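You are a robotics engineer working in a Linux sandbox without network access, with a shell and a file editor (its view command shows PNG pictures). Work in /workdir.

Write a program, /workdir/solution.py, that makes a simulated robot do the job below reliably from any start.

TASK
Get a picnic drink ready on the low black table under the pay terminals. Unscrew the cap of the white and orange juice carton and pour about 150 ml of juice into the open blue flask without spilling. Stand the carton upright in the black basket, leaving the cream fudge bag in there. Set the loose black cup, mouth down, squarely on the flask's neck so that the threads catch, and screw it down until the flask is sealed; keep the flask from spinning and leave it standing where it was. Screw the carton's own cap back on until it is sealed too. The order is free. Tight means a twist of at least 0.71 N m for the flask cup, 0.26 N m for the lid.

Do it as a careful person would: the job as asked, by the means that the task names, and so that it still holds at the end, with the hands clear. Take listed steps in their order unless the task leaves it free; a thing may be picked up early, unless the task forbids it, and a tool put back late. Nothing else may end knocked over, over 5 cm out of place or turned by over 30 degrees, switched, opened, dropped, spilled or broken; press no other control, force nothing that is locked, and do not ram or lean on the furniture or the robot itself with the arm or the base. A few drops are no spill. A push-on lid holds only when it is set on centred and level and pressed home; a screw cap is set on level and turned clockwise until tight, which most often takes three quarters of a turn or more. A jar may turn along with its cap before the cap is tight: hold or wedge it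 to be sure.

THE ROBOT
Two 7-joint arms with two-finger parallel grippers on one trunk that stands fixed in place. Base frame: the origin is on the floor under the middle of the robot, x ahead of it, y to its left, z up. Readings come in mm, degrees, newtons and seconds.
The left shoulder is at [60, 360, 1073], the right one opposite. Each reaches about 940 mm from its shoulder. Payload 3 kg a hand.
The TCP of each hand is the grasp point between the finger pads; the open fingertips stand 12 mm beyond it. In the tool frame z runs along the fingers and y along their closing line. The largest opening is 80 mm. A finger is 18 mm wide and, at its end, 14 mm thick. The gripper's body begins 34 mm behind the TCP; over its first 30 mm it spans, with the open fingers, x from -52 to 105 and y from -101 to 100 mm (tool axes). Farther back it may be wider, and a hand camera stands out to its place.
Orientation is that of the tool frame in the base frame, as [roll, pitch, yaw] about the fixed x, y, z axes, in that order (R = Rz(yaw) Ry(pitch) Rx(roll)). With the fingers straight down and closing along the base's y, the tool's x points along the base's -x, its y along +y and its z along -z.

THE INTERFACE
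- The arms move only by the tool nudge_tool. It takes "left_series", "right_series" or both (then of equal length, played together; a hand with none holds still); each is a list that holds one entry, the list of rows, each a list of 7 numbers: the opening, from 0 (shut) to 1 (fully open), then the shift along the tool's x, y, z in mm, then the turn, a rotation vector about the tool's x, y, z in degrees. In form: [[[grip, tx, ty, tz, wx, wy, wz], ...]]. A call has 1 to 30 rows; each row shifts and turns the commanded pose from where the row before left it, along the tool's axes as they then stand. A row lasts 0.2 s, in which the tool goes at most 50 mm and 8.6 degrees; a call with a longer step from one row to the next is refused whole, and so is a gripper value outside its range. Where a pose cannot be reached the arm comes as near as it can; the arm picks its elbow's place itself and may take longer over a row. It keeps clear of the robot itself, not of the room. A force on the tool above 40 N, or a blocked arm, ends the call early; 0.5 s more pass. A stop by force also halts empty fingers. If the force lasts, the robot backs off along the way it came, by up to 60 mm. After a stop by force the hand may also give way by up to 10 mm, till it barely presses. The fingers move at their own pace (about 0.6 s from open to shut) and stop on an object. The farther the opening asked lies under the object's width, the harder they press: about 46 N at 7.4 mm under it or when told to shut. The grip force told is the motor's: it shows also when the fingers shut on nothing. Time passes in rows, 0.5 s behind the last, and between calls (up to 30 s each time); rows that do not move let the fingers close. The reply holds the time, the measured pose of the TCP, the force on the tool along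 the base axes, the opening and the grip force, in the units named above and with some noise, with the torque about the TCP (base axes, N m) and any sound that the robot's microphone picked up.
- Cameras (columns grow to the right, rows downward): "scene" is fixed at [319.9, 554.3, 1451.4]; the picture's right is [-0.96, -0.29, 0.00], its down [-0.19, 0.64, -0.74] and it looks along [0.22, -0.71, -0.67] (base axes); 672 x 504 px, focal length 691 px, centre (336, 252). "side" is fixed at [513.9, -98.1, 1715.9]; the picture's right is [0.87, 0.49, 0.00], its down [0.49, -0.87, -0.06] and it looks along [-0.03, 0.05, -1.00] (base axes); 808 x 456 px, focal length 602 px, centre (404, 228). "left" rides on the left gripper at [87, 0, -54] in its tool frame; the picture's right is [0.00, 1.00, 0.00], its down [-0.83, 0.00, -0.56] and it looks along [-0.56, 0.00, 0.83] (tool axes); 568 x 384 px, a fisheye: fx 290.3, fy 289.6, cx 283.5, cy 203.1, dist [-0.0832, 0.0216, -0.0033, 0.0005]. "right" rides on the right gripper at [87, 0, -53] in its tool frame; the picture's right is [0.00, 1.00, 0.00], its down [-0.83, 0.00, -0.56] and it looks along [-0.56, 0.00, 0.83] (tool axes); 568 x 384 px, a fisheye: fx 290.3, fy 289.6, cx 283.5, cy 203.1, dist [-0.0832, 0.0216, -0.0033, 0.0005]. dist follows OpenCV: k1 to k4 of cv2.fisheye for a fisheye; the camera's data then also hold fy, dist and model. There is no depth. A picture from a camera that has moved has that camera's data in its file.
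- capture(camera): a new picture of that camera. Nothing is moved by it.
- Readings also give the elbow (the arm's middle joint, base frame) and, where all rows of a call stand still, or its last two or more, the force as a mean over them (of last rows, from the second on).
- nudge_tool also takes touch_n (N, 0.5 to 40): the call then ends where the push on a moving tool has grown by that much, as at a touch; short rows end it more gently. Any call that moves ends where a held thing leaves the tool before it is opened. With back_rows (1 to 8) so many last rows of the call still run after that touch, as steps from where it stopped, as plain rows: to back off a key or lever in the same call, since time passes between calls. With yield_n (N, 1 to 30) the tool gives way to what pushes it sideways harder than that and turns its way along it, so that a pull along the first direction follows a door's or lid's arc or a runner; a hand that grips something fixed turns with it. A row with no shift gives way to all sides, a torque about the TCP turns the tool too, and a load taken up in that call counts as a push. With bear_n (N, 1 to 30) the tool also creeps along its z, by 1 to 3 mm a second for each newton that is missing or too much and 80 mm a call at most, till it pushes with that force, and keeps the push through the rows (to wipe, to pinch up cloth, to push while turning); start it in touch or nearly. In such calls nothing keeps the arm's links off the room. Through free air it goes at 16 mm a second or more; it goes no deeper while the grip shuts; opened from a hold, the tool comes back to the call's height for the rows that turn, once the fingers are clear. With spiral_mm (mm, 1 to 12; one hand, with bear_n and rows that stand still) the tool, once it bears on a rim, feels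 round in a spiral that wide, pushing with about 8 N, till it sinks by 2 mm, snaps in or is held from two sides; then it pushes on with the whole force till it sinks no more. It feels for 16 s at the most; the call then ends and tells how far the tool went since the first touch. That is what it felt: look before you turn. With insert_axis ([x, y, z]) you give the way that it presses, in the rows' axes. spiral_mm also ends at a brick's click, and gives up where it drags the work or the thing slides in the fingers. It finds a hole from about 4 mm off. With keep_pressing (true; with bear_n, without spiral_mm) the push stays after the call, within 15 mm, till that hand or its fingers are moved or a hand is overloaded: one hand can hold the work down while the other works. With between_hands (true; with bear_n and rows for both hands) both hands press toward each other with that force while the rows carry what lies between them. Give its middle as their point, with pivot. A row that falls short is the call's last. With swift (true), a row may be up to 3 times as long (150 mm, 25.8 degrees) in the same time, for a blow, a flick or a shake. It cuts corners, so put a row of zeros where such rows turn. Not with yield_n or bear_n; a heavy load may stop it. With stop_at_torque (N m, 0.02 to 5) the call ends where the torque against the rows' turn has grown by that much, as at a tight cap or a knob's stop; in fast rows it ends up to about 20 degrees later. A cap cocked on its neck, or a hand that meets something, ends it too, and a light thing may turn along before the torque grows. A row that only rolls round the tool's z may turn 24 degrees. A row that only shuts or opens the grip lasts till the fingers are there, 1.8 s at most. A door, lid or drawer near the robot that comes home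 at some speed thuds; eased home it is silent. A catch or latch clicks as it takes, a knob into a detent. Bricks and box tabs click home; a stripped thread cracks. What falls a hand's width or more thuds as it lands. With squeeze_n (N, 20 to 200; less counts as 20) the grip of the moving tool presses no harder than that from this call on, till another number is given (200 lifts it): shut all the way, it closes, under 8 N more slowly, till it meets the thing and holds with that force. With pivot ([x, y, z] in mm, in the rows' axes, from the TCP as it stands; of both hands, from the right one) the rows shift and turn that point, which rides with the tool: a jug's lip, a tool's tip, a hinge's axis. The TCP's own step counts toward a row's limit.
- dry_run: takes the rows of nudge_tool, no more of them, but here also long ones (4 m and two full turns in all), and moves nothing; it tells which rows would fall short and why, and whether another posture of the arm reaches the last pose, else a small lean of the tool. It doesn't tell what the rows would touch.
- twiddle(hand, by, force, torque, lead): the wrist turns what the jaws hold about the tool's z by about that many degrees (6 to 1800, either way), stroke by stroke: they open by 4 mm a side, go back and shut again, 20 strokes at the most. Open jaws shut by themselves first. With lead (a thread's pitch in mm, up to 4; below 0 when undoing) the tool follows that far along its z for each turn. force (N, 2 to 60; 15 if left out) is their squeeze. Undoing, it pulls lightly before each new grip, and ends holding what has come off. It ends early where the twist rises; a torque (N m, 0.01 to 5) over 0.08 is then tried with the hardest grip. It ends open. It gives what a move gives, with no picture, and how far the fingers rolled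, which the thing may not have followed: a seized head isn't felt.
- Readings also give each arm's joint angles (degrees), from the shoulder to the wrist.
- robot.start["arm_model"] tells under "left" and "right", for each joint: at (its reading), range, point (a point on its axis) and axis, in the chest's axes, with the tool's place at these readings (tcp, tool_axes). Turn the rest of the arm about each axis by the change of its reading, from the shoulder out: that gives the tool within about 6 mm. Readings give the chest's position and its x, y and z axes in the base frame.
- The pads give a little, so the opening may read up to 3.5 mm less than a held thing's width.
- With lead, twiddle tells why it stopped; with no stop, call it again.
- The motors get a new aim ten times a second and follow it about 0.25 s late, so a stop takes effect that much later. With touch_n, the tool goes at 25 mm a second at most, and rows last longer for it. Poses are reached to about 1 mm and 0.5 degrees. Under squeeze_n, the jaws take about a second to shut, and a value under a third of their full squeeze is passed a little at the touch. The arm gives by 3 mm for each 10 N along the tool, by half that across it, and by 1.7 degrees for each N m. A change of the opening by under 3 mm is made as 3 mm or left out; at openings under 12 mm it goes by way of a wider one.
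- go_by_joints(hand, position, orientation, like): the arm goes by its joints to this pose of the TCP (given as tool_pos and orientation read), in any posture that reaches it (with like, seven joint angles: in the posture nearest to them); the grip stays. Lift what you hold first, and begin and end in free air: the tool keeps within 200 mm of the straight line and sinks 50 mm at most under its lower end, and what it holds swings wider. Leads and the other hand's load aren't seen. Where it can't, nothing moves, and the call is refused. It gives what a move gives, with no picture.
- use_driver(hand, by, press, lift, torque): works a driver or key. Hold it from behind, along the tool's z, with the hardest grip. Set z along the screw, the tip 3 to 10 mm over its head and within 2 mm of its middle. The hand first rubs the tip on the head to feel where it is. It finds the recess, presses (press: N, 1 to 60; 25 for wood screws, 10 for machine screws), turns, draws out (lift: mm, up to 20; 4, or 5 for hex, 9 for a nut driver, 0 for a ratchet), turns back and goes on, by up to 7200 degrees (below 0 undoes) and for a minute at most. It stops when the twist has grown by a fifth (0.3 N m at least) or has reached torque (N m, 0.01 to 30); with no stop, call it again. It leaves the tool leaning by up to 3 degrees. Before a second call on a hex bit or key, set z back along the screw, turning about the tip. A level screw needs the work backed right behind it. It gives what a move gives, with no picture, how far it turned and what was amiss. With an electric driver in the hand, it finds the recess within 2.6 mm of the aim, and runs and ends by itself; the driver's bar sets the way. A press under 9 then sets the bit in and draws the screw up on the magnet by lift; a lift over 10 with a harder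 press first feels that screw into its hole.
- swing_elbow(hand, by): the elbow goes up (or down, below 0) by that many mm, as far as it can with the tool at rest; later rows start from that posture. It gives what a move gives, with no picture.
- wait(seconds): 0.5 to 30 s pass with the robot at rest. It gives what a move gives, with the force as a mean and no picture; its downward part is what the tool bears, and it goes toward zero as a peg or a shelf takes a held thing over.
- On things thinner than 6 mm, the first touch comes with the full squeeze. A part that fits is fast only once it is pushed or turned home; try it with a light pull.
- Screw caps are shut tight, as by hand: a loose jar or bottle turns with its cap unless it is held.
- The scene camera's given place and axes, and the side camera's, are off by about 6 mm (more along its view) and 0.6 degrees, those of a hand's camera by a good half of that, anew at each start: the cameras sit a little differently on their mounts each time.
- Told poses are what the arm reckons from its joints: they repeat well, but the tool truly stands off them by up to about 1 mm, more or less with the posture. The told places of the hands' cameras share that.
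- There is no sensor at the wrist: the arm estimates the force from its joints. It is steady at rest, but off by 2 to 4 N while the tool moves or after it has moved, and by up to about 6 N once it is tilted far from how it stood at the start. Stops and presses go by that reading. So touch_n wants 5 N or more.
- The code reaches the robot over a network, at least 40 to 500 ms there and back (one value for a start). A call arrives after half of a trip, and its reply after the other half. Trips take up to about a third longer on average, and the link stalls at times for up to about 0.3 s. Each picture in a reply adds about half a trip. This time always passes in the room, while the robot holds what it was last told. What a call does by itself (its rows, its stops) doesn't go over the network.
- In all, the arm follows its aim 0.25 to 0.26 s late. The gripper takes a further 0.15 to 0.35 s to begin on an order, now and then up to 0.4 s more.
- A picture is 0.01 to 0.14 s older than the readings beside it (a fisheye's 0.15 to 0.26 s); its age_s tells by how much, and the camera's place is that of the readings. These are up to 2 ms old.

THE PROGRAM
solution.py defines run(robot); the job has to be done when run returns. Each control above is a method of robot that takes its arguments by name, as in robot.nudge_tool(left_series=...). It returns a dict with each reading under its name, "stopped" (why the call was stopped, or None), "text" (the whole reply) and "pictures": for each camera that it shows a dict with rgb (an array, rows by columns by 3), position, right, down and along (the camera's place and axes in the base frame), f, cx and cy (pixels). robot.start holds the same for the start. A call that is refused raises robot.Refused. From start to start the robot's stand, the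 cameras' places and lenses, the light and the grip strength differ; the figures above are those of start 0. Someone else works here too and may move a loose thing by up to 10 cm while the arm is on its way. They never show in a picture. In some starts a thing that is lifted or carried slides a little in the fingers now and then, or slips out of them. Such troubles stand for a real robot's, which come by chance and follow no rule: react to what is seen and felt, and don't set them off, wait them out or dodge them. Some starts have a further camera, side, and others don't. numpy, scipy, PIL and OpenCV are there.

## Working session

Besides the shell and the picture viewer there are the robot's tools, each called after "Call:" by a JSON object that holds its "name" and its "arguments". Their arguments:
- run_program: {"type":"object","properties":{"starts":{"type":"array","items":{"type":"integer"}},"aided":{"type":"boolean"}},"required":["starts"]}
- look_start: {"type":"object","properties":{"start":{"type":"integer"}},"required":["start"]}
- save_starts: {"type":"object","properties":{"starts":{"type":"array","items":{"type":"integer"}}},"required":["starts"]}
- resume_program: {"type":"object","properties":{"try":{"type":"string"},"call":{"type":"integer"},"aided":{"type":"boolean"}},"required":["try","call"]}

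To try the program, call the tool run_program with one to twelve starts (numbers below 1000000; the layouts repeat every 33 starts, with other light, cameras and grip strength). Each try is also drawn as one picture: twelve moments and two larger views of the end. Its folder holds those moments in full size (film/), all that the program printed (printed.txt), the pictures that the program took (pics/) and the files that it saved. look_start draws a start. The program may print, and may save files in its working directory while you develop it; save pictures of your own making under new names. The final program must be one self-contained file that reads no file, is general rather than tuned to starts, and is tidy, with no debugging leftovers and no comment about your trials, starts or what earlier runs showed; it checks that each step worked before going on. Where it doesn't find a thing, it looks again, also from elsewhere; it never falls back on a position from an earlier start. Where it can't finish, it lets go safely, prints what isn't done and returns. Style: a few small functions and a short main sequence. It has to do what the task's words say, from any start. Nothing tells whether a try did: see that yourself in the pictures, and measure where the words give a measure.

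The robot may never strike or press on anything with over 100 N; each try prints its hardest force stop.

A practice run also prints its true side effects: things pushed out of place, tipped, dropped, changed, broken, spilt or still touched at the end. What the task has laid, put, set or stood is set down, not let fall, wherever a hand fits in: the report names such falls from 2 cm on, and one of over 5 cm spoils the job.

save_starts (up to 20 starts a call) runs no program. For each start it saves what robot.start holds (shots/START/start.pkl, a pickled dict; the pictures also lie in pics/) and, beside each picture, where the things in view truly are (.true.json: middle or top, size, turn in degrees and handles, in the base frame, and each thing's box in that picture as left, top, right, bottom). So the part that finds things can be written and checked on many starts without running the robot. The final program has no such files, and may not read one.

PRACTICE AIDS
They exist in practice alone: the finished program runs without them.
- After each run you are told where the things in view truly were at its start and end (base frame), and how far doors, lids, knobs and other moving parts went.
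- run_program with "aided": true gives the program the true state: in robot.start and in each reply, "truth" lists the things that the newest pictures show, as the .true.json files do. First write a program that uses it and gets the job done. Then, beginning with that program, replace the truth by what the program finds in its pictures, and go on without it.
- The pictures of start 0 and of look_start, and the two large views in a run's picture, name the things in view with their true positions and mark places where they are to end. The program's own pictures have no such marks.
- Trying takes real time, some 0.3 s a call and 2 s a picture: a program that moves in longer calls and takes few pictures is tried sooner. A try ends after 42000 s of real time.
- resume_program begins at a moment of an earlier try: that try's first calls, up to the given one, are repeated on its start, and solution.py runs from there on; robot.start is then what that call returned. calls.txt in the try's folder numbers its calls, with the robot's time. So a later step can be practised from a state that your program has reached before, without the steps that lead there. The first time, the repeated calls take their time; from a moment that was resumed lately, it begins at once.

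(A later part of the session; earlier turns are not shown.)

```bash
cd /workdir && cat dev/geo.py dev/pm.py dev/mont.py dev/kin.py dev/sim.py; ls runs/010_start3 runs/010_start3/pics; cat runs/010_start3/printed.txt | head -150
```

```text
import pickle, json, glob, numpy as np, cv2
def project(p, P):
    P=np.asarray(P,float); d=P-np.asarray(p['position'])
    x=d@np.asarray(p['right']); y=d@np.asarray(p['down']); z=d@np.asarray(p['along'])
    if p.get('model')=='fisheye':
        r=np.hypot(x,y)+1e-9; t=np.arctan2(r,z); k=p['dist']
        td=t*(1+k[0]*t**2+k[1]*t**4+k[2]*t**6+k[3]*t**8)
        return np.stack([p['cx']+p['f']*td*x/r,p['cy']+p['fy']*td*y/r],-1)
    return np.stack([p['cx']+p['f']*x/z,p['cy']+p['f']*y/z],-1)
def ray(p,uv):
    uv=np.asarray(uv,float)
    a=(uv[...,0]-p['cx'])/p['f']; b=(uv[...,1]-p['cy'])/p.get('fy',p['f'])
    if p.get('model')=='fisheye':
        td=np.hypot(a,b)+1e-12; t=td.copy(); k=p['dist']
        for _ in range(20): t=td/(1+k[0]*t**2+k[1]*t**4+k[2]*t**6+k[3]*t**8)
        v=np.stack([np.sin(t)*a/td,np.sin(t)*b/td,np.cos(t)],-1)
    else:
        v=np.stack([a,b,np.ones_like(a)],-1); v/=np.linalg.norm(v,axis=-1,keepdims=True)
    return v@np.array([p['right'],p['down'],p['along']])
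def onz(p,uv,z):
    r=ray(p,uv); o=np.asarray(p['position']); return o+r*((z-o[2])/r[...,2])[...,None]
def tri(obs):
    A=np.zeros((3,3)); b=np.zeros(3)
    for p,uv,off in obs:
        r=ray(p,uv); M=np.eye(3)-np.outer(r,r); A+=M; b+=M@(np.asarray(p['position'])-np.array([0,off,0]))
    X=np.linalg.solve(A,b)
    return X,[np.round(project(p,X+np.array([0,off,0]))-uv,1) for p,uv,off in obs]
def start(s): return pickle.load(open(f'/workdir/shots/{s}/start.pkl','rb'))
def truth(s):
    th={}
    for f in glob.glob(f'/workdir/shots/{s}/pics/*.true.json'):
        for t in json.load(open(f))['things']: th[t['name']]=t
    return th
def off(s): return truth(s)['juice carton']['centre'][1]-80
def ortho(p,z,x0,x1,y0,y1,res=1.0,offy=0,grid=50):
    xs=np.arange(x1,x0,-res); ys=np.arange(y1,y0,-res)
    X,Y=np.meshgrid(xs,ys,indexing='ij')
    uv=project(p,np.stack([X,Y+offy,np.full_like(X,z)],-1)).astype(np.float32)
    im=cv2.remap(np.ascontiguousarray(p['rgb'][:,:,::-1]),uv[...,0],uv[...,1],cv2.INTER_CUBIC)
    im=(255*(im/255.)**0.6).astype(np.uint8)
    if grid:
        for x in range(int(np.ceil(x0/grid))*grid,int(x1),grid):
            r=int((x1-x)/res); im[r,::4]=(0,255,0); cv2.putText(im,str(x),(0,r),0,0.35,(0,255,255),1)
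        for y in range(int(np.ceil(y0/grid))*grid,int(y1),grid):
            c=int((y1-y)/res)
            if c<im.shape[1]: im[::4,c]=(0,255,0); cv2.putText(im,str(y),(c,10),0,0.35,(0,255,255),1)
    return im
def loadpic(path):
    p=json.load(open(path.replace('.png','.json'))); p['rgb']=cv2.imread(path)[:,:,::-1].copy(); return p
import sys,glob; sys.path.insert(0,'/workdir/dev')
from mont import mont; import cv2, numpy as np
a=sys.argv[1].split('_'); run=glob.glob(f'/workdir/runs/{int(a[0]):03d}_'+('start'+a[1] if len(a)>1 else '*'))[0]
fs=[f for f in sorted(glob.glob(run+'/pics/*.png'),key=lambda f:int(f.split('/')[-1].split('_')[0])) if '/000_' not in f]
if len(sys.argv)>2 and sys.argv[2]!='all':
    fs=eval('fs['+sys.argv[2]+']') if ':' in sys.argv[2] else [fs[int(i)] for i in sys.argv[2].split(',')]
sc=float(sys.argv[4]) if len(sys.argv)>4 else 1
ims=[]
for f in fs:
    im=cv2.resize(cv2.imread(f),None,fx=sc,fy=sc,interpolation=cv2.INTER_AREA if sc<1 else cv2.INTER_CUBIC); cv2.putText(im,f.split('/')[-1][:-4],(3,14),0,0.5,(0,255,0),1); ims.append(im)
cv2.imwrite('/workdir/dev/m1.png',mont(ims,int(sys.argv[3]) if len(sys.argv)>3 else 3)); print(len(fs))
import pickle, sys, numpy as np, cv2
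def mont(ims, cols, w=None):
    h=max(i.shape[0] for i in ims); w=max(i.shape[1] for i in ims)
    rows=(len(ims)+cols-1)//cols
    M=np.zeros((rows*h,cols*w,3),np.uint8)
    for k,i in enumerate(ims):
        M[(k//cols)*h:(k//cols)*h+i.shape[0],(k%cols)*w:(k%cols)*w+i.shape[1]]=i
    return M
if __name__=='__main__':
    cam=sys.argv[1]; ss=[int(a) for a in sys.argv[2].split(',')]
    ims=[]
    for s in ss:
        d=pickle.load(open(f'shots/{s}/start.pkl','rb'))
        im=d['pictures'][cam]['rgb'][:,:,::-1].copy()
        cv2.putText(im,str(s),(5,20),0,0.7,(0,255,0),2)
        ims.append(im)
    cv2.imwrite(sys.argv[3],mont(ims,3))
import numpy as np
from scipy.spatial.transform import Rotation as Rot
from scipy.optimize import least_squares
LO=np.array([-164,-99,-164,6,-164,-33,-209.]); HI=np.array([164,99,164,174,164,179,119.])
DH=[(0,0,0),(0,0,-90),(0,316,90),(82.5,0,90),(-82.5,384,-90),(0,0,90),(88,0,90)]
def toq(h,v):
    s=-1 if h=='left' else 1
    return np.radians([s*v[0],v[1],s*v[2],-v[3],s*v[4],180-v[5],s*v[6]])
def frames(h,v):
    q=toq(h,v); T=np.eye(4); T[:3,3]=[60,360 if h=='left' else -360,1073]; out=[]
    for (a,d,al),t in zip(DH,q):
        ca,sa=np.cos(np.radians(al)),np.sin(np.radians(al)); c,s=np.cos(t),np.sin(t)
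        T=T@np.array([[c,-s,0,a],[s*ca,c*ca,-sa,-sa*d],[s*sa,c*sa,ca,ca*d],[0,0,0,1]]); out.append(T)
    out.append(T@np.array([[-1,0,0,0],[0,-1,0,0],[0,0,1,207.],[0,0,0,1]]))
    return out
def fk(h,v): return frames(h,v)[-1]
SG={'left':np.array([-1,1,-1,-1,-1,-1,-1.]),'right':np.array([1,1,1,-1,1,-1,1.])}
def jac(h,v):
    F=frames(h,v); p=F[-1][:3,3]
    J=np.array([np.r_[np.cross(f[:3,2],p-f[:3,3]),f[:3,2]*200] for f in F[:7]]).T*SG[h]*np.pi/180
    return J,F[-1]
def err(T,p,R): return np.r_[p-T[:3,3],Rot.from_matrix(R@T[:3,:3].T).as_rotvec()*200]
def ik(h,p,R,v0,mid=0.0,n=80):
    v=np.array(v0,float)
    for i in range(n):
        J,T=jac(h,v); e=err(T,p,R)
        if np.linalg.norm(e)<0.05 and (mid==0 or i>30): break
        e=e*min(1,80/np.linalg.norm(e))
        Ji=J.T@np.linalg.inv(J@J.T+1e-3*np.eye(6))
        g=mid*(np.exp(-(v-LO)/15)-np.exp(-(HI-v)/15))*30
        dv=Ji@e+(np.eye(7)-Ji@J)@g
        v=np.clip(v+dv*min(1,20/(np.abs(dv).max()+1e-9)),LO,HI)
    return v,np.linalg.norm(err(fk(h,v),p,R))
def margin(v): return min((v-LO).min(),(HI-v).min())
def pose(az,dip,roll=0):
    """tool z at azimuth az, dipping by dip; roll 0: camera on the upper side"""
    a,d=np.radians([az,dip]); z=np.array([np.cos(a)*np.cos(d),np.sin(a)*np.cos(d),-np.sin(d)])
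    x=np.array([np.cos(a)*np.sin(d),np.sin(a)*np.sin(d),np.cos(d)])
    return np.c_[x,np.cross(z,x),z]@Rot.from_rotvec([0,0,np.radians(roll)]).as_matrix()
def seg(T,a,b,r,n=5):
    return [np.r_[(T@np.r_[np.array(a)+(np.array(b)-np.array(a))*t,1])[:3],r] for t in np.linspace(0,1,n)]
def spheres(h,v):
    F=frames(h,v); S={}
    S['upper']=seg(F[2],(0,0,-300),(0,0,-60),65)+seg(F[3],(0,0,-60),(0,0,60),65,3)
    S['fore']=seg(F[4],(0,0,-330),(0,0,-210),62,3)+seg(F[4],(0,75,-200),(0,85,0),42,5)
    S['wrist']=seg(F[5],(0,0,-60),(0,0,10),52,3)+seg(F[6],(0,0,-45),(0,0,70),50,4)+seg(F[7],(-30,25,-125),(-50,45,-125),28,2)+seg(F[7],(-30,-25,-125),(-50,-45,-125),28,2)
    T=F[7]; hd=[]
    for z in(-56,-78): hd+=seg(T,(0,-78,z),(0,78,z),25,7)
    hd+=seg(T,(87,0,-54),(30,0,-95),20,3)
    S['hand']=hd
    S['fing']=seg(T,(0,50,3),(0,55,-25),10,3)+seg(T,(0,-50,3),(0,-55,-25),10,3)
    return {k:np.array(s) for k,s in S.items()}
N18=np.array([0.951,-0.309,0]); U18=np.array([-0.309,-0.951,0])
def boxd(P,lo,hi):
    d=np.maximum(np.maximum(np.array(lo)-P,P-np.array(hi)),0); return np.linalg.norm(d,axis=1)
def room(P,off):
    P=P-np.array([0,off,0]); W=np.c_[P@N18,P@U18,P[:,2]]; D={}
    D['wall']=boxd(W,(826,-350,0),(900,900,2000))
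    for nm,du in(('termL',0),('termR',330)):
        c,s=np.cos(np.radians(15)),np.sin(np.radians(15))
        Q=np.c_[(W[:,0]-654)*c-(W[:,2]-985)*s,W[:,1]-du,(W[:,0]-654)*s+(W[:,2]-985)*c]
        D[nm]=np.minimum(boxd(Q,(0,-24,-3),(55,74,215)),boxd(W-[0,du,0],(715,-24,940),(830,74,1280)))
    D['cab']=boxd(P,(450,585,0),(1100,2000,900)); D['shelf']=boxd(P,(230,-1500,0),(800,-750,1800))
    a=np.radians(-10); Tb=np.c_[(P[:,0]-613)*np.cos(a)+(P[:,1]+49)*np.sin(a),-(P[:,0]-613)*np.sin(a)+(P[:,1]+49)*np.cos(a),P[:,2]]
    D['table']=boxd(Tb,(-160,-189,0),(160,189,556))
    D['robot']=boxd(P+[0,off,0],(-300,-600,690),(200,600,740))
    return D
def clear(h,v,off,skip=()):
    S=np.vstack([s for k,s in spheres(h,v).items() if k not in skip]); D=room(S[:,:3],off)
    m={k:(d-S[:,3]).min() for k,d in D.items()}; k=min(m,key=m.get); return round(m[k]),k
def between(vl,vr):
    A=np.vstack(list(spheres('left',vl).values())); B=np.vstack(list(spheres('right',vr).values()))
    return round((np.linalg.norm(A[:,None,:3]-B[None,:,:3],axis=2)-A[:,3,None]-B[None,:,3]).min())
def sols(h,p,R,n=14,seed=0):
    rng=np.random.default_rng(seed); out=[]
    for i in range(n):
        v0=rng.uniform([-40,-20,-70,70,-160,0,-200],[70,70,70,150,160,150,110])
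        v,e=ik(h,p,R,v0,0.3,60)
        v,e=ik(h,p,R,v,0,20)
        if e<0.5 and not any(np.abs(v-o).max()<25 for o in out): out.append(v)
    return sorted(out,key=lambda v:-margin(v))
if __name__=='__main__':
    np.set_printoptions(precision=3,suppress=True)
    print(fk('left',[18.13,-7.76,4.95,122.46,0.72,65.27,22.7])); print(fk('right',[15.58,-20.59,7.33,145.13,3.14,55.43,20.7]))
import sys; sys.path.insert(0,'/workdir/dev')
from kin import *
np.set_printoptions(precision=0,suppress=True,linewidth=170)
UP=np.array([0,0,1.])
def rot(axis,deg): return Rot.from_rotvec(np.radians(deg)*np.asarray(axis,float)).as_matrix()
class Sim:
    def __init__(s,off,ql=(18,-8,5,122,1,65,23),qr=(16,-21,7,145,3,55,21),quiet=False):
        s.off=off; s.q={'left':np.array(ql,float),'right':np.array(qr,float)}; s.quiet=quiet; s.log=[]
    def T(s,h): return fk(h,s.q[h])
    def rep(s,tag,h,qs,e=0):
        c=min(clear(h,v,s.off) for v in qs); m=min(margin(v) for v in qs)
        o='right' if h=='left' else 'left'
        bt=min(between(*((v,s.q[o]) if h=='left' else (s.q[o],v))) for v in qs)
        s.q[h]=qs[-1]; s.log.append((tag,c,m,bt,e))
        if not s.quiet: print(f'{tag:14s}{h[0]} {qs[-1]} m{m:.0f} {c} arms{bt}'+(f' ERR{e:.0f}' if e>1 else ''))
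    def joints(s,tag,h,p,R,like):
        v,e=ik(h,np.array(p,float),R,like); v0=s.q[h]
        s.rep(tag,h,[v0+(v-v0)*t for t in np.linspace(0,1,16)],e)
    def path(s,tag,h,P):
        v=s.q[h]; qs=[]; E=0
        for p,R in P:
            v,e=ik(h,p,R,v); qs.append(v); E=max(E,e)
        s.rep(tag,h,qs,E)
    def move(s,tag,h,p=None,R=None):
        T=s.T(h); p0,R0=T[:3,3],T[:3,:3]; p=p0 if p is None else np.array(p,float); R=R0 if R is None else R
        w=Rot.from_matrix(R@R0.T).as_rotvec(); n=int(max(np.linalg.norm(p-p0)/25,np.degrees(np.linalg.norm(w))/6,1))+1
        s.path(tag,h,[(p0+(p-p0)*k/n,Rot.from_rotvec(w*k/n).as_matrix()@R0) for k in range(1,n+1)])
runs/010_start3:
calls.txt
film
film.png
pics
printed.txt
solution.py

runs/010_start3/pics:
000_left.json
000_left.png
000_right.json
000_right.png
000_scene.json
000_scene.png
000_side.json
000_side.png
002_left.json
002_left.png
003_right.json
003_right.png
007_right.json
007_right.png
009_right.json
009_right.png
013_right.json
013_right.png
016_left.json
016_left.png
018_left.json
018_left.png
023_right.json
023_right.png
024_left.json
024_left.png
029_left.json
029_left.png
033_right.json
033_right.png
036_right.json
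036_right.png
037_left.json
037_left.png
040_right.json
040_right.png
052_right.json
052_right.png
053_left.json
053_left.png
055_left.json
055_left.png
058_left.json
058_left.png
061_right.json
061_right.png
064_left.json
064_left.png
066_left.json
066_left.png
067_right.json
067_right.png
070_right.json
070_right.png
073_right.json
073_right.png
075_right.json
075_right.png
078_right.json
078_right.png
082_right.json
082_right.png
084_right.json
084_right.png
088_right.json
088_right.png
093_right.json
093_right.png
095_right.json
095_right.png
096_left.json
096_left.png
100_left.json
100_left.png
103_right.json
103_right.png
107_right.json
107_right.png
110_right.json
110_right.png
111_left.json
111_left.png
113_left.json
113_left.png
123_left.json
123_left.png
132_left.json
132_left.png
149_left.json
149_left.png
150_right.json
150_right.png
154_right.json
154_right.png
WALL start 06:37:03
14.7 held right p[562.3  80.3 699.4] o[-34.0, -90.0, -145.7] q[  65.   66.  -10.   97. -117.   74.  -11.] f[1.  0.2 1.5] m[-0.28  0.03 -0.04] w65.1 gf25.8 stop=None
   T  crumpled carrier bag [545.0, -96.0, 353.0] -> [587.0, 76.0, 346.0] None None
19.2  left p[570.7  81.  791.7] o[180.0, -0.1, 120.0] q[ 24.  32.   5. 119.  -5.  29. -28.] f[0.4 1.  0.7] m[-0.1  -0.03  0.17] w38.4 gf0.0 stop=None
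20.9 cap left p[570.9  81.5 791.6] o[-180.0, -0.1, 120.1] q[ 24.  32.   5. 119.  -5.  29. -28.] f[ 0.3  0.2 -0.4] m[-0.05 -0.06  0.12] w26.1 gf59.8 stop=None
20.9  right p[562.   80.4 699.5] o[124.4, -90.0, 55.8] q[  65.   66.  -10.   97. -117.   74.  -11.] f[ 2.4 -2.2  2.9] m[-0.11  0.17  0.26] w65.1 gf26.1 stop=None
   >> fingers rolled: -341.0 / strokes: 4 / stopped: it has come off its thread and is still held
51.8 twiddle left p[570.8  80.4 800. ] o[179.7, -0.1, -79.4] q[ 54.  34. -25. 118.  27.  33. 111.] f[-3.3  0.4 -0.2] m[-0.12 -0.36  0.09] w26.4 gf28.0 stop=it has come off its thread and is still held
unroll 160.5987077719689 145.8
57.4  left p[570.   80.3 896.3] o[-179.8, 0.1, 120.7] q[ 37.  20.  -8. 120.   4.  40. -34.] f[-0.4 -0.1  0.8] m[ 0.09 -0.07  0.02] w26.1 gf58.9 stop=None
59.7  left p[523.6 341.4 929.9] o[-179.6, -0.1, 119.5] q[ 20.  -1. -18. 143.  -0.  38. -58.] f[-0.9  1.3  0.1] m[-0.04 -0.17 -0.03] w26.1 gf58.0 stop=None
61.1 before lift right p[562.   80.4 699.5] o[-39.9, -90.0, -139.9] q[  65.   66.  -10.   97. -117.   74.  -11.] f[ 0.2 -0.6  0.7] m[-0.13 -0.12  0.08] w65.1 gf25.7 stop=None
63.2 lift right p[561.5  80.5 714.1] o[134.3, -90.0, 45.9] q[  65.   64.  -11.   99. -117.   73.  -11.] f[ 1.7 -2.  -3.1] m[-0.19  0.06  0.14] w65.1 gf26.2 stop=None
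70.5  right p[629.7 -88.3 812.6] o[-89.9, -34.8, -100.1] q[  52.   45.  -13.  119. -125.   73.   47.] f[ 1.1 -2.1 -3.4] m[-0.48  0.11  0.24] w65.3 gf26.2 stop=None
62 [ 1.9 -1.8 -3.9] [ 1.85 -1.65 -3.86] [ 1.86 -1.65 -3.87] [-0.53  0.16  0.19]
68 [ 0.7 -2.3 -3.8] [ 0.96 -2.37 -3.18] [ 0.99 -2.4  -3.18] [-0.55  0.1   0.17]
74 [ 0.9 -2.5 -2.7] [ 0.78 -2.62 -2.75] [ 0.77 -2.64 -2.77] [-0.31 -0.06  0.21]
85.6  right p[637.9 -46.2 830.1] o[-83.7, -89.4, -106.4] q[  58.   46.  -18.  114. -119.   68.  -11.] f[ 2.1 -1.3 -1.8] m[-0.06 -0.01  0.05] w65.1 gf25.6 stop=None
87.2  right p[688.4  21.4 808.1] o[72.2, -89.6, 100.8] q[  55.   57.  -16.   96. -119.   64.  -18.] f[ 2.4 -0.5 -2.2] m[-0.17  0.05  0.11] w65.1 gf25.6 stop=None
89.1  right p[688.5  20.1 711. ] o[69.3, -89.6, 103.6] q[  53.   71.  -14.   84. -118.   66.  -16.] f[ 1.6 -1.7 -3.5] m[-0.01  0.05  0.18] w65.1 gf25.7 stop=None
   >> stopped in row 11 (right hand): the force on the tool changed by as much as was asked; the commanded pose now lies on the row's line, as far along as the tool got
92.0 down right p[688.8  20.  703.8] o[74.4, -89.6, 98.6] q[  53.   72.  -14.   83. -118.   66.  -16.] f[ 1.  -0.7 -2.8] m[0.   0.05 0.27] w65.1 gf25.8 stop=stopped in row 11 (right hand): the force on the tool changed by as much as was asked; the commanded pose now lies on the row's line, as far along as the tool got
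97.0  left p[695.9  18.8 809.1] o[179.8, 0.1, 120.2] q[ 33.  50.  -6.  83.   6.  48. -35.] f[ 0.2 -0.8  0.7] m[0.13 0.02 0.09] w25.9 gf56.9 stop=None
99.2 bear left p[696.8  18.3 805.7] o[179.7, 0.0, 120.3] q[ 33.  50.  -6.  82.   6.  47. -35.] f[-2.5  0.5  7.6] m[-0.02 -0.12  0.16] w25.9 gf56.3 stop=None
99.2  right p[688.9  19.6 703.8] o[109.3, -89.7, 63.6] q[  53.   72.  -14.   83. -118.   66.  -16.] f[ 3.4 -2.5 -3.9] m[0.03 0.14 0.18] w65.1 gf26.8 stop=None
   >> fingers rolled: 286.0 / strokes: 4 / stopped: the twist at the wrist rose to the torque asked for
127.5 twiddle left p[698.   20.5 798.6] o[179.8, -0.1, 10.1] q[  12.   53.   20.   82.  -22.   49. -131.] f[-1.2  0.8  1. ] m[-0.09 -0.18  0.07] w41.3 gf0.0 stop=the twist at the wrist rose to the torque asked for
127.5  right p[688.2  20.2 703.5] o[88.0, -89.6, 85.0] q[  53.   72.  -14.   83. -118.   66.  -16.] f[ 0.5 -1.3  1. ] m[-0.14 -0.18  0.15] w65.1 gf26.1 stop=the twist at the wrist rose to the torque asked for
   T {'name': 'lid', 'centre': [698.0, 20.0, 791.0], 'yaw': 78.0, 'tilt': 1, 'foot_top_z': [785.0, 797.0]}
   T {'name': 'juice carton', 'centre': [696.0, 19.0, 676.0], 'yaw': 173.0, 'tilt': 1, 'foot_top_z': [559.0, 794.0]}
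140.5  right p[ 511.5 -146.5  602.6] o[179.9, -68.1, -29.9] q[  51.   64.   -7.  113. -101.   61.   -2.] f[2.3 1.  3. ] m[-0.15  0.2  -0.02] w80.0 gf0.1 stop=None
142.0 cup right p[ 511.4 -146.4  602.8] o[180.0, -68.1, -30.0] q[  51.   64.   -7.  113. -101.   61.   -2.] f[2.4 0.8 2.8] m[-0.12  0.18 -0.03] w72.2 gf29.0 stop=None
   T {'name': 'flask cup', 'centre': [518.0, -150.0, 589.0], 'yaw': 180.0, 'tilt': 0, 'foot_top_z': [556.0, 622.0]}
147.7  left p[619.1 -25.3 889.3] o[-179.8, -69.9, -90.2] q[ 31.  36.  -9. 108.  99.  64.  40.] f[ 0.3  1.3 -1.1] m[-0.46  0.34 -0.04] w80.0 gf0.0 stop=None
151.0  right p[ 524.2 -139.9  874.5] o[180.0, -68.1, -30.0] q[ 52.  19. -10. 138. -96.  60. -25.] f[ 2.6 -1.   0.8] m[-0.05  0.07 -0.08] w71.5 gf25.2 stop=None
   T {'name': 'flask cup', 'centre': [620.0, -194.0, 850.0], 'yaw': 177.0, 'tilt': 0, 'foot_top_z': [817.0, 883.0]}
   T {'name': 'vacuum flask', 'centre': [619.0, -195.0, 682.0], 'yaw': 180.0, 'tilt': 0, 'foot_top_z': [556.0, 809.0]}
153.2  right p[ 613.4 -190.7  864.3] o[180.0, -68.0, -29.9] q[  44.   26.  -15.  129. -106.   52.  -25.] f[ 2.1 -0.1  1.4] m[-0.16  0.13 -0.01] w71.5 gf25.8 stop=None
   >> stopped in row 11 (right hand): the force on the tool changed by as much as was asked; the commanded pose now lies on the row's line, as far along as the tool got
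163.4 cup on right p[ 614.  -191.4  805.9] o[179.9, -68.1, -29.9] q[  43.   35.  -14.  125. -108.   52.  -18.] f[ 0.9 -1.6  0.9] m[-0.16 -0.04  0.19] w71.5 gf25.3 stop=stopped in row 11 (right hand): the force on the tool changed by as much as was asked; the commanded pose now lies on the row's line, as far along as the tool got
   T {'name': 'flask cup', 'centre': [621.0, -195.0, 792.0], 'yaw': 177.0, 'tilt': 1, 'foot_top_z': [758.0, 825.0]}
   T {'name': 'flask cup', 'centre': [618.0, -195.0, 791.0], 'yaw': 177.0, 'tilt': 0, 'foot_top_z': [758.0, 825.0]}
171.9  right p[ 610.9 -194.8  654.7] o[100.6, -89.9, 74.4] q[  49.   68.  -16.  115. -134.   81.   12.] f[ 1.9 -1.8  2.5] m[-0.27  0.13  0.05] w80.0 gf0.1 stop=None
173.7 body right p[ 611.3 -194.   654.9] o[106.9, -89.9, 68.1] q[  49.   68.  -16.  115. -134.   81.   12.] f[ 2.2 -2.8  2.3] m[-0.23 -0.04  0.1 ] w73.1 gf60.5 stop=None
178.0  left p[ 616.  -188.6  809.5] o[-179.8, -70.0, -75.2] q[ 42.  54.  -1.  87. 126.  41.  34.] f[ 1.3  1.3 -0.3] m[-0.36  0.11 -0.18] w80.0 gf0.0 stop=None
179.8 gripped left p[ 616.5 -188.3  809.8] o[179.9, -70.0, -75.0] q[ 41.  54.  -1.  87. 126.  41.  34.] f[ 1.6  2.1 -1.5] m[-0.48  0.03 -0.18] w71.9 gf60.5 stop=None
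183.4 stroke 0 left p[ 620.7 -188.7  809.4] o[179.8, -69.9, -117.5] q[36. 72. -8. 56. 83. 78. 55.] f[-0.5 -1.7  5.9] m[-0.01  0.29  0.  ] w71.9 gf59.5 stop=None
     R [ 0.2 -2.1  3. ] [-0.2   0.07 -0.16] 72.9
187.6 gripped left p[ 615.5 -188.4  807.3] o[-179.8, -70.1, -75.2] q[ 39.  54.   1.  86. 125.  40.  33.] f[ 1.1  3.  -0.4] m[-0.22  0.19 -0.11] w71.6 gf59.8 stop=None
190.7 stroke 1 left p[ 621.2 -188.9  806.8] o[179.8, -69.9, -118.2] q[34. 73. -6. 54. 80. 78. 55.] f[-2.2  1.   0.1] m[0.05 0.47 0.28] w71.6 gf60.2 stop=None
     R [ 2.9 -1.8  1.2] [-0.07 -0.06 -0.18] 72.8
194.6 gripped left p[ 616.6 -188.4  809.1] o[-179.9, -70.3, -75.0] q[ 38.  54.   3.  86. 125.  40.  32.] f[1.5 1.5 2.1] m[-0.06  0.13 -0.15] w72.5 gf60.1 stop=None
197.6 stroke 2 left p[ 620.6 -188.6  808.4] o[180.0, -70.1, -118.1] q[34. 72. -4. 55. 80. 77. 55.] f[-1.3 -2.4  5.4] m[0.04 0.22 0.26] w72.5 gf59.9 stop=None
     R [ 0.3 -0.3  1.4] [-0.18  0.05 -0.07] 72.8
   T {'name': 'flask cup', 'centre': [618.0, -194.0, 790.0], 'yaw': 47.0, 'tilt': 0, 'foot_top_z': [757.0, 823.0]}
   T {'name': 'vacuum flask', 'centre': [618.0, -194.0, 682.0], 'yaw': 179.0, 'tilt': 0, 'foot_top_z': [556.0, 809.0]}
202.8 gripped left p[ 616.1 -188.1  807.8] o[-180.0, -69.9, -74.9] q[ 36.  54.   6.  86. 123.  38.  32.] f[1.7 1.2 0.7] m[-0.2   0.12 -0.14] w72.0 gf60.2 stop=None
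206.7 stroke 3 left p[ 620.3 -188.5  807.1] o[179.8, -69.8, -118.0] q[33. 72. -2. 55. 78. 76. 55.] f[ 0.6 -1.   5.2] m[0.03 0.19 0.09] w72.0 gf59.7 stop=None
     R [ 0.  -3.   2.5] [-0.19  0.1   0.08] 72.7
210.7 gripped left p[ 616.4 -188.4  806.7] o[179.9, -70.2, -74.8] q[ 35.  55.   8.  86. 123.  38.  30.] f[0.8 1.6 0. ] m[-0.18  0.27 -0.04] w71.2 gf59.7 stop=None
214.5 stroke 4 left p[ 620.7 -188.4  806.8] o[-179.7, -70.0, -118.3] q[32. 72. -0. 55. 76. 75. 55.] f[-2.  -0.5  1. ] m[ 0.05 -0.05  0.27] w71.2 gf60.0 stop=None
     R [ 1.1 -0.4  3.7] [-0.31  0.05  0.09] 72.7
219.3 gripped left p[ 616.8 -188.6  809.2] o[-179.2, -69.9, -75.7] q[ 34.  55.   9.  86. 122.  36.  30.] f[1.1 2.6 2.4] m[-0.22  0.08 -0.19] w72.5 gf60.3 stop=None
222.4 stroke 5 left p[ 621.2 -188.7  808.4] o[-179.7, -70.0, -118.3] q[31. 72.  1. 55. 75. 75. 55.] f[-0.5 -0.5  7.8] m[-0.15 -0.13  0.12] w72.5 gf59.5 stop=None
     R [ 0.7 -2.1  0.6] [-0.22 -0.03 -0.01] 72.5
   T {'name': 'flask cup', 'centre': [618.0, -194.0, 789.0], 'yaw': -82.0, 'tilt': 0, 'foot_top_z': [756.0, 822.0]}
   T {'name': 'vacuum flask', 'centre': [618.0, -194.0, 682.0], 'yaw': 178.0, 'tilt': 0, 'foot_top_z': [556.0, 809.0]}
227.0 gripped left p[ 615.4 -187.9  804.6] o[179.6, -70.1, -74.6] q[ 31.  56.  13.  85. 121.  35.  29.] f[0.2 1.3 2.2] m[-0.36  0.09  0.16] w72.2 gf59.8 stop=None
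230.1 stroke 6 left p[ 620.3 -188.2  804.5] o[179.7, -69.8, -117.9] q[30. 72.  2. 55. 73. 74. 56.] f[-1.8  0.1 -4.6] m[0.12 0.22 0.24] w72.2 gf59.7 stop=None
     R [ 2.8 -2.9  4.3] [-0.04  0.   -0.13] 72.5
234.5 gripped left p[ 616.8 -188.5  808. ] o[179.6, -70.1, -74.5] q[ 29.  56.  15.  85. 120.  34.  28.] f[1.3 1.4 1.5] m[-0.16  0.2  -0.13] w71.1 gf59.4 stop=None
   >> stopped in row 12 (left hand): the torque grew by the amount asked; the commanded pose is now the measured one
237.7 stroke 7 left p[ 620.5 -188.9  807.6] o[179.3, -70.1, -114.7] q[29. 70.  6. 59. 73. 70. 55.] f[1.4 0.3 2.8] m[ 0.07  0.05 -0.39] w71.1 gf59.6 stop=stopped in row 12 (left hand): the torque grew by the amount asked; the commanded pose is now the measured one
     R [ 1.9 -3.   1.3] [-0.26  0.04  0.59] 72.5
     az -117 L [-1.6  1.5  7.7] [0.3  0.05 0.24] R [-0.23  0.12 -0.02]
243.4 gripped left p[ 616.5 -187.9  804.8] o[-178.7, -69.9, -76.2] q[ 26.  57.  18.  84. 118.  32.  26.] f[0.3 1.4 1.2] m[-0.08  0.09 -0.06] w72.5 gf60.6 stop=None
   >> stopped in row 2 (left hand): the torque grew by the amount asked; the commanded pose is now the measured one
244.6 stroke 8 left p[ 617.2 -187.7  804.7] o[-179.3, -70.1, -77.7] q[ 26.  57.  19.  84. 114.  33.  29.] f[0.4 3.  0.1] m[-0.38  0.02 -0.59] w72.5 gf59.8 stop=stopped in row 2 (left hand): the torque grew by the amount asked; the commanded pose is now the measured one
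     R [ 0.2 -3.8  0.8] [-0.05 -0.19  0.6 ] 72.5
     az -79 L [ 2.2  2.9 -3.2] [-0.34  0.1   0.13] R [-0.03 -0.06 -0.25]
     az -81 L [ 2.6  2.  -4.8] [-0.28 -0.24  0.62] R [-0.13 -0.05 -0.68]
     az -83 L [ 4.6 -0.7 -4.2] [-0.16 -0.24  0.75] R [-0.16  0.1  -1.06]
     az -85 L [ 4.1  0.3 -3.4] [-0.18 -0.4   0.92] R [-0.15  0.08 -1.17]
   T {'name': 'flask cup', 'centre': [618.0, -195.0, 788.0], 'yaw': -175.0, 'tilt': 0, 'foot_top_z': [755.0, 821.0]}
   T {'name': 'vacuum flask', 'centre': [618.0, -195.0, 682.0], 'yaw': 175.0, 'tilt': 0, 'foot_top_z': [556.0, 809.0]}
WALL end 06:58:04 nu2:6 ca2:2 ca2:2 go6:12 nu8:5 ca8:1 nu10:3 ca10:1 nu12:7 nu15:13 ca15:2 nu17:14 ca17:3 nu19:8 ca19:2 nu21:8 tw52:125 nu53:7 ca53:2 ca53:2 nu55:8 nu57:15 nu60:15 ca60:2 wa61:6 nu63:10 ca63:2 nu65:8 nu67:8 ca67:2 ca67:2 nu70:16 ca70:2 nu72:7 wa73:5 wa75:7 nu76:7 wa77:6 wa78:6 nu79:5 wa80:6 wa82:7 ca82:2 ca82:2 nu86:20 ca86:2 nu87:8 ca87:2 nu89:9 nu92:16 ca92:2 nu95:21 ca95:2 nu97:9 ca97:2 ca97:2 nu99:12 ca99:2 tw128:154 ca128:2 nu129:8 ca129:2 nu131:6 nu132:4 ca132:2 nu135:5 nu137:6 ca137:1 nu138:4 ca138:1 nu140:5 nu142:7 ca142:2 go148:25 nu149:5 nu151:9 ca151:2 nu153:9 ca153:2 ca153:2 nu161:30 nu163:15 ca163:2 nu165:5 nu166:3 ca166:1 nu168:5 nu170:3 ca170:2 nu172:7 nu174:6 ca174:2 ca174:3 nu176:8 ca176:2 nu178:11 nu180:11 nu183:22 nu188:24 nu191:14 nu195:17 nu198:13 ca198:2 nu203:21 nu207:16 nu211:15 nu214:18 nu219:20 nu222:21 ca222:3 nu227:23 nu230:18 nu234:24 nu238:21 nu239:8 nu243:25 nu245:6 nu246:10 nu248:6 nu249:8 nu251:5 nu253:9 nu254:5 ca254:1 ca254:2 nu256:4 nu258:5 nu259:4 ca259:1
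```

```bash
cd /workdir && python3 dev/pm.py 10_3 0:9 3 1
```

```text
9
```

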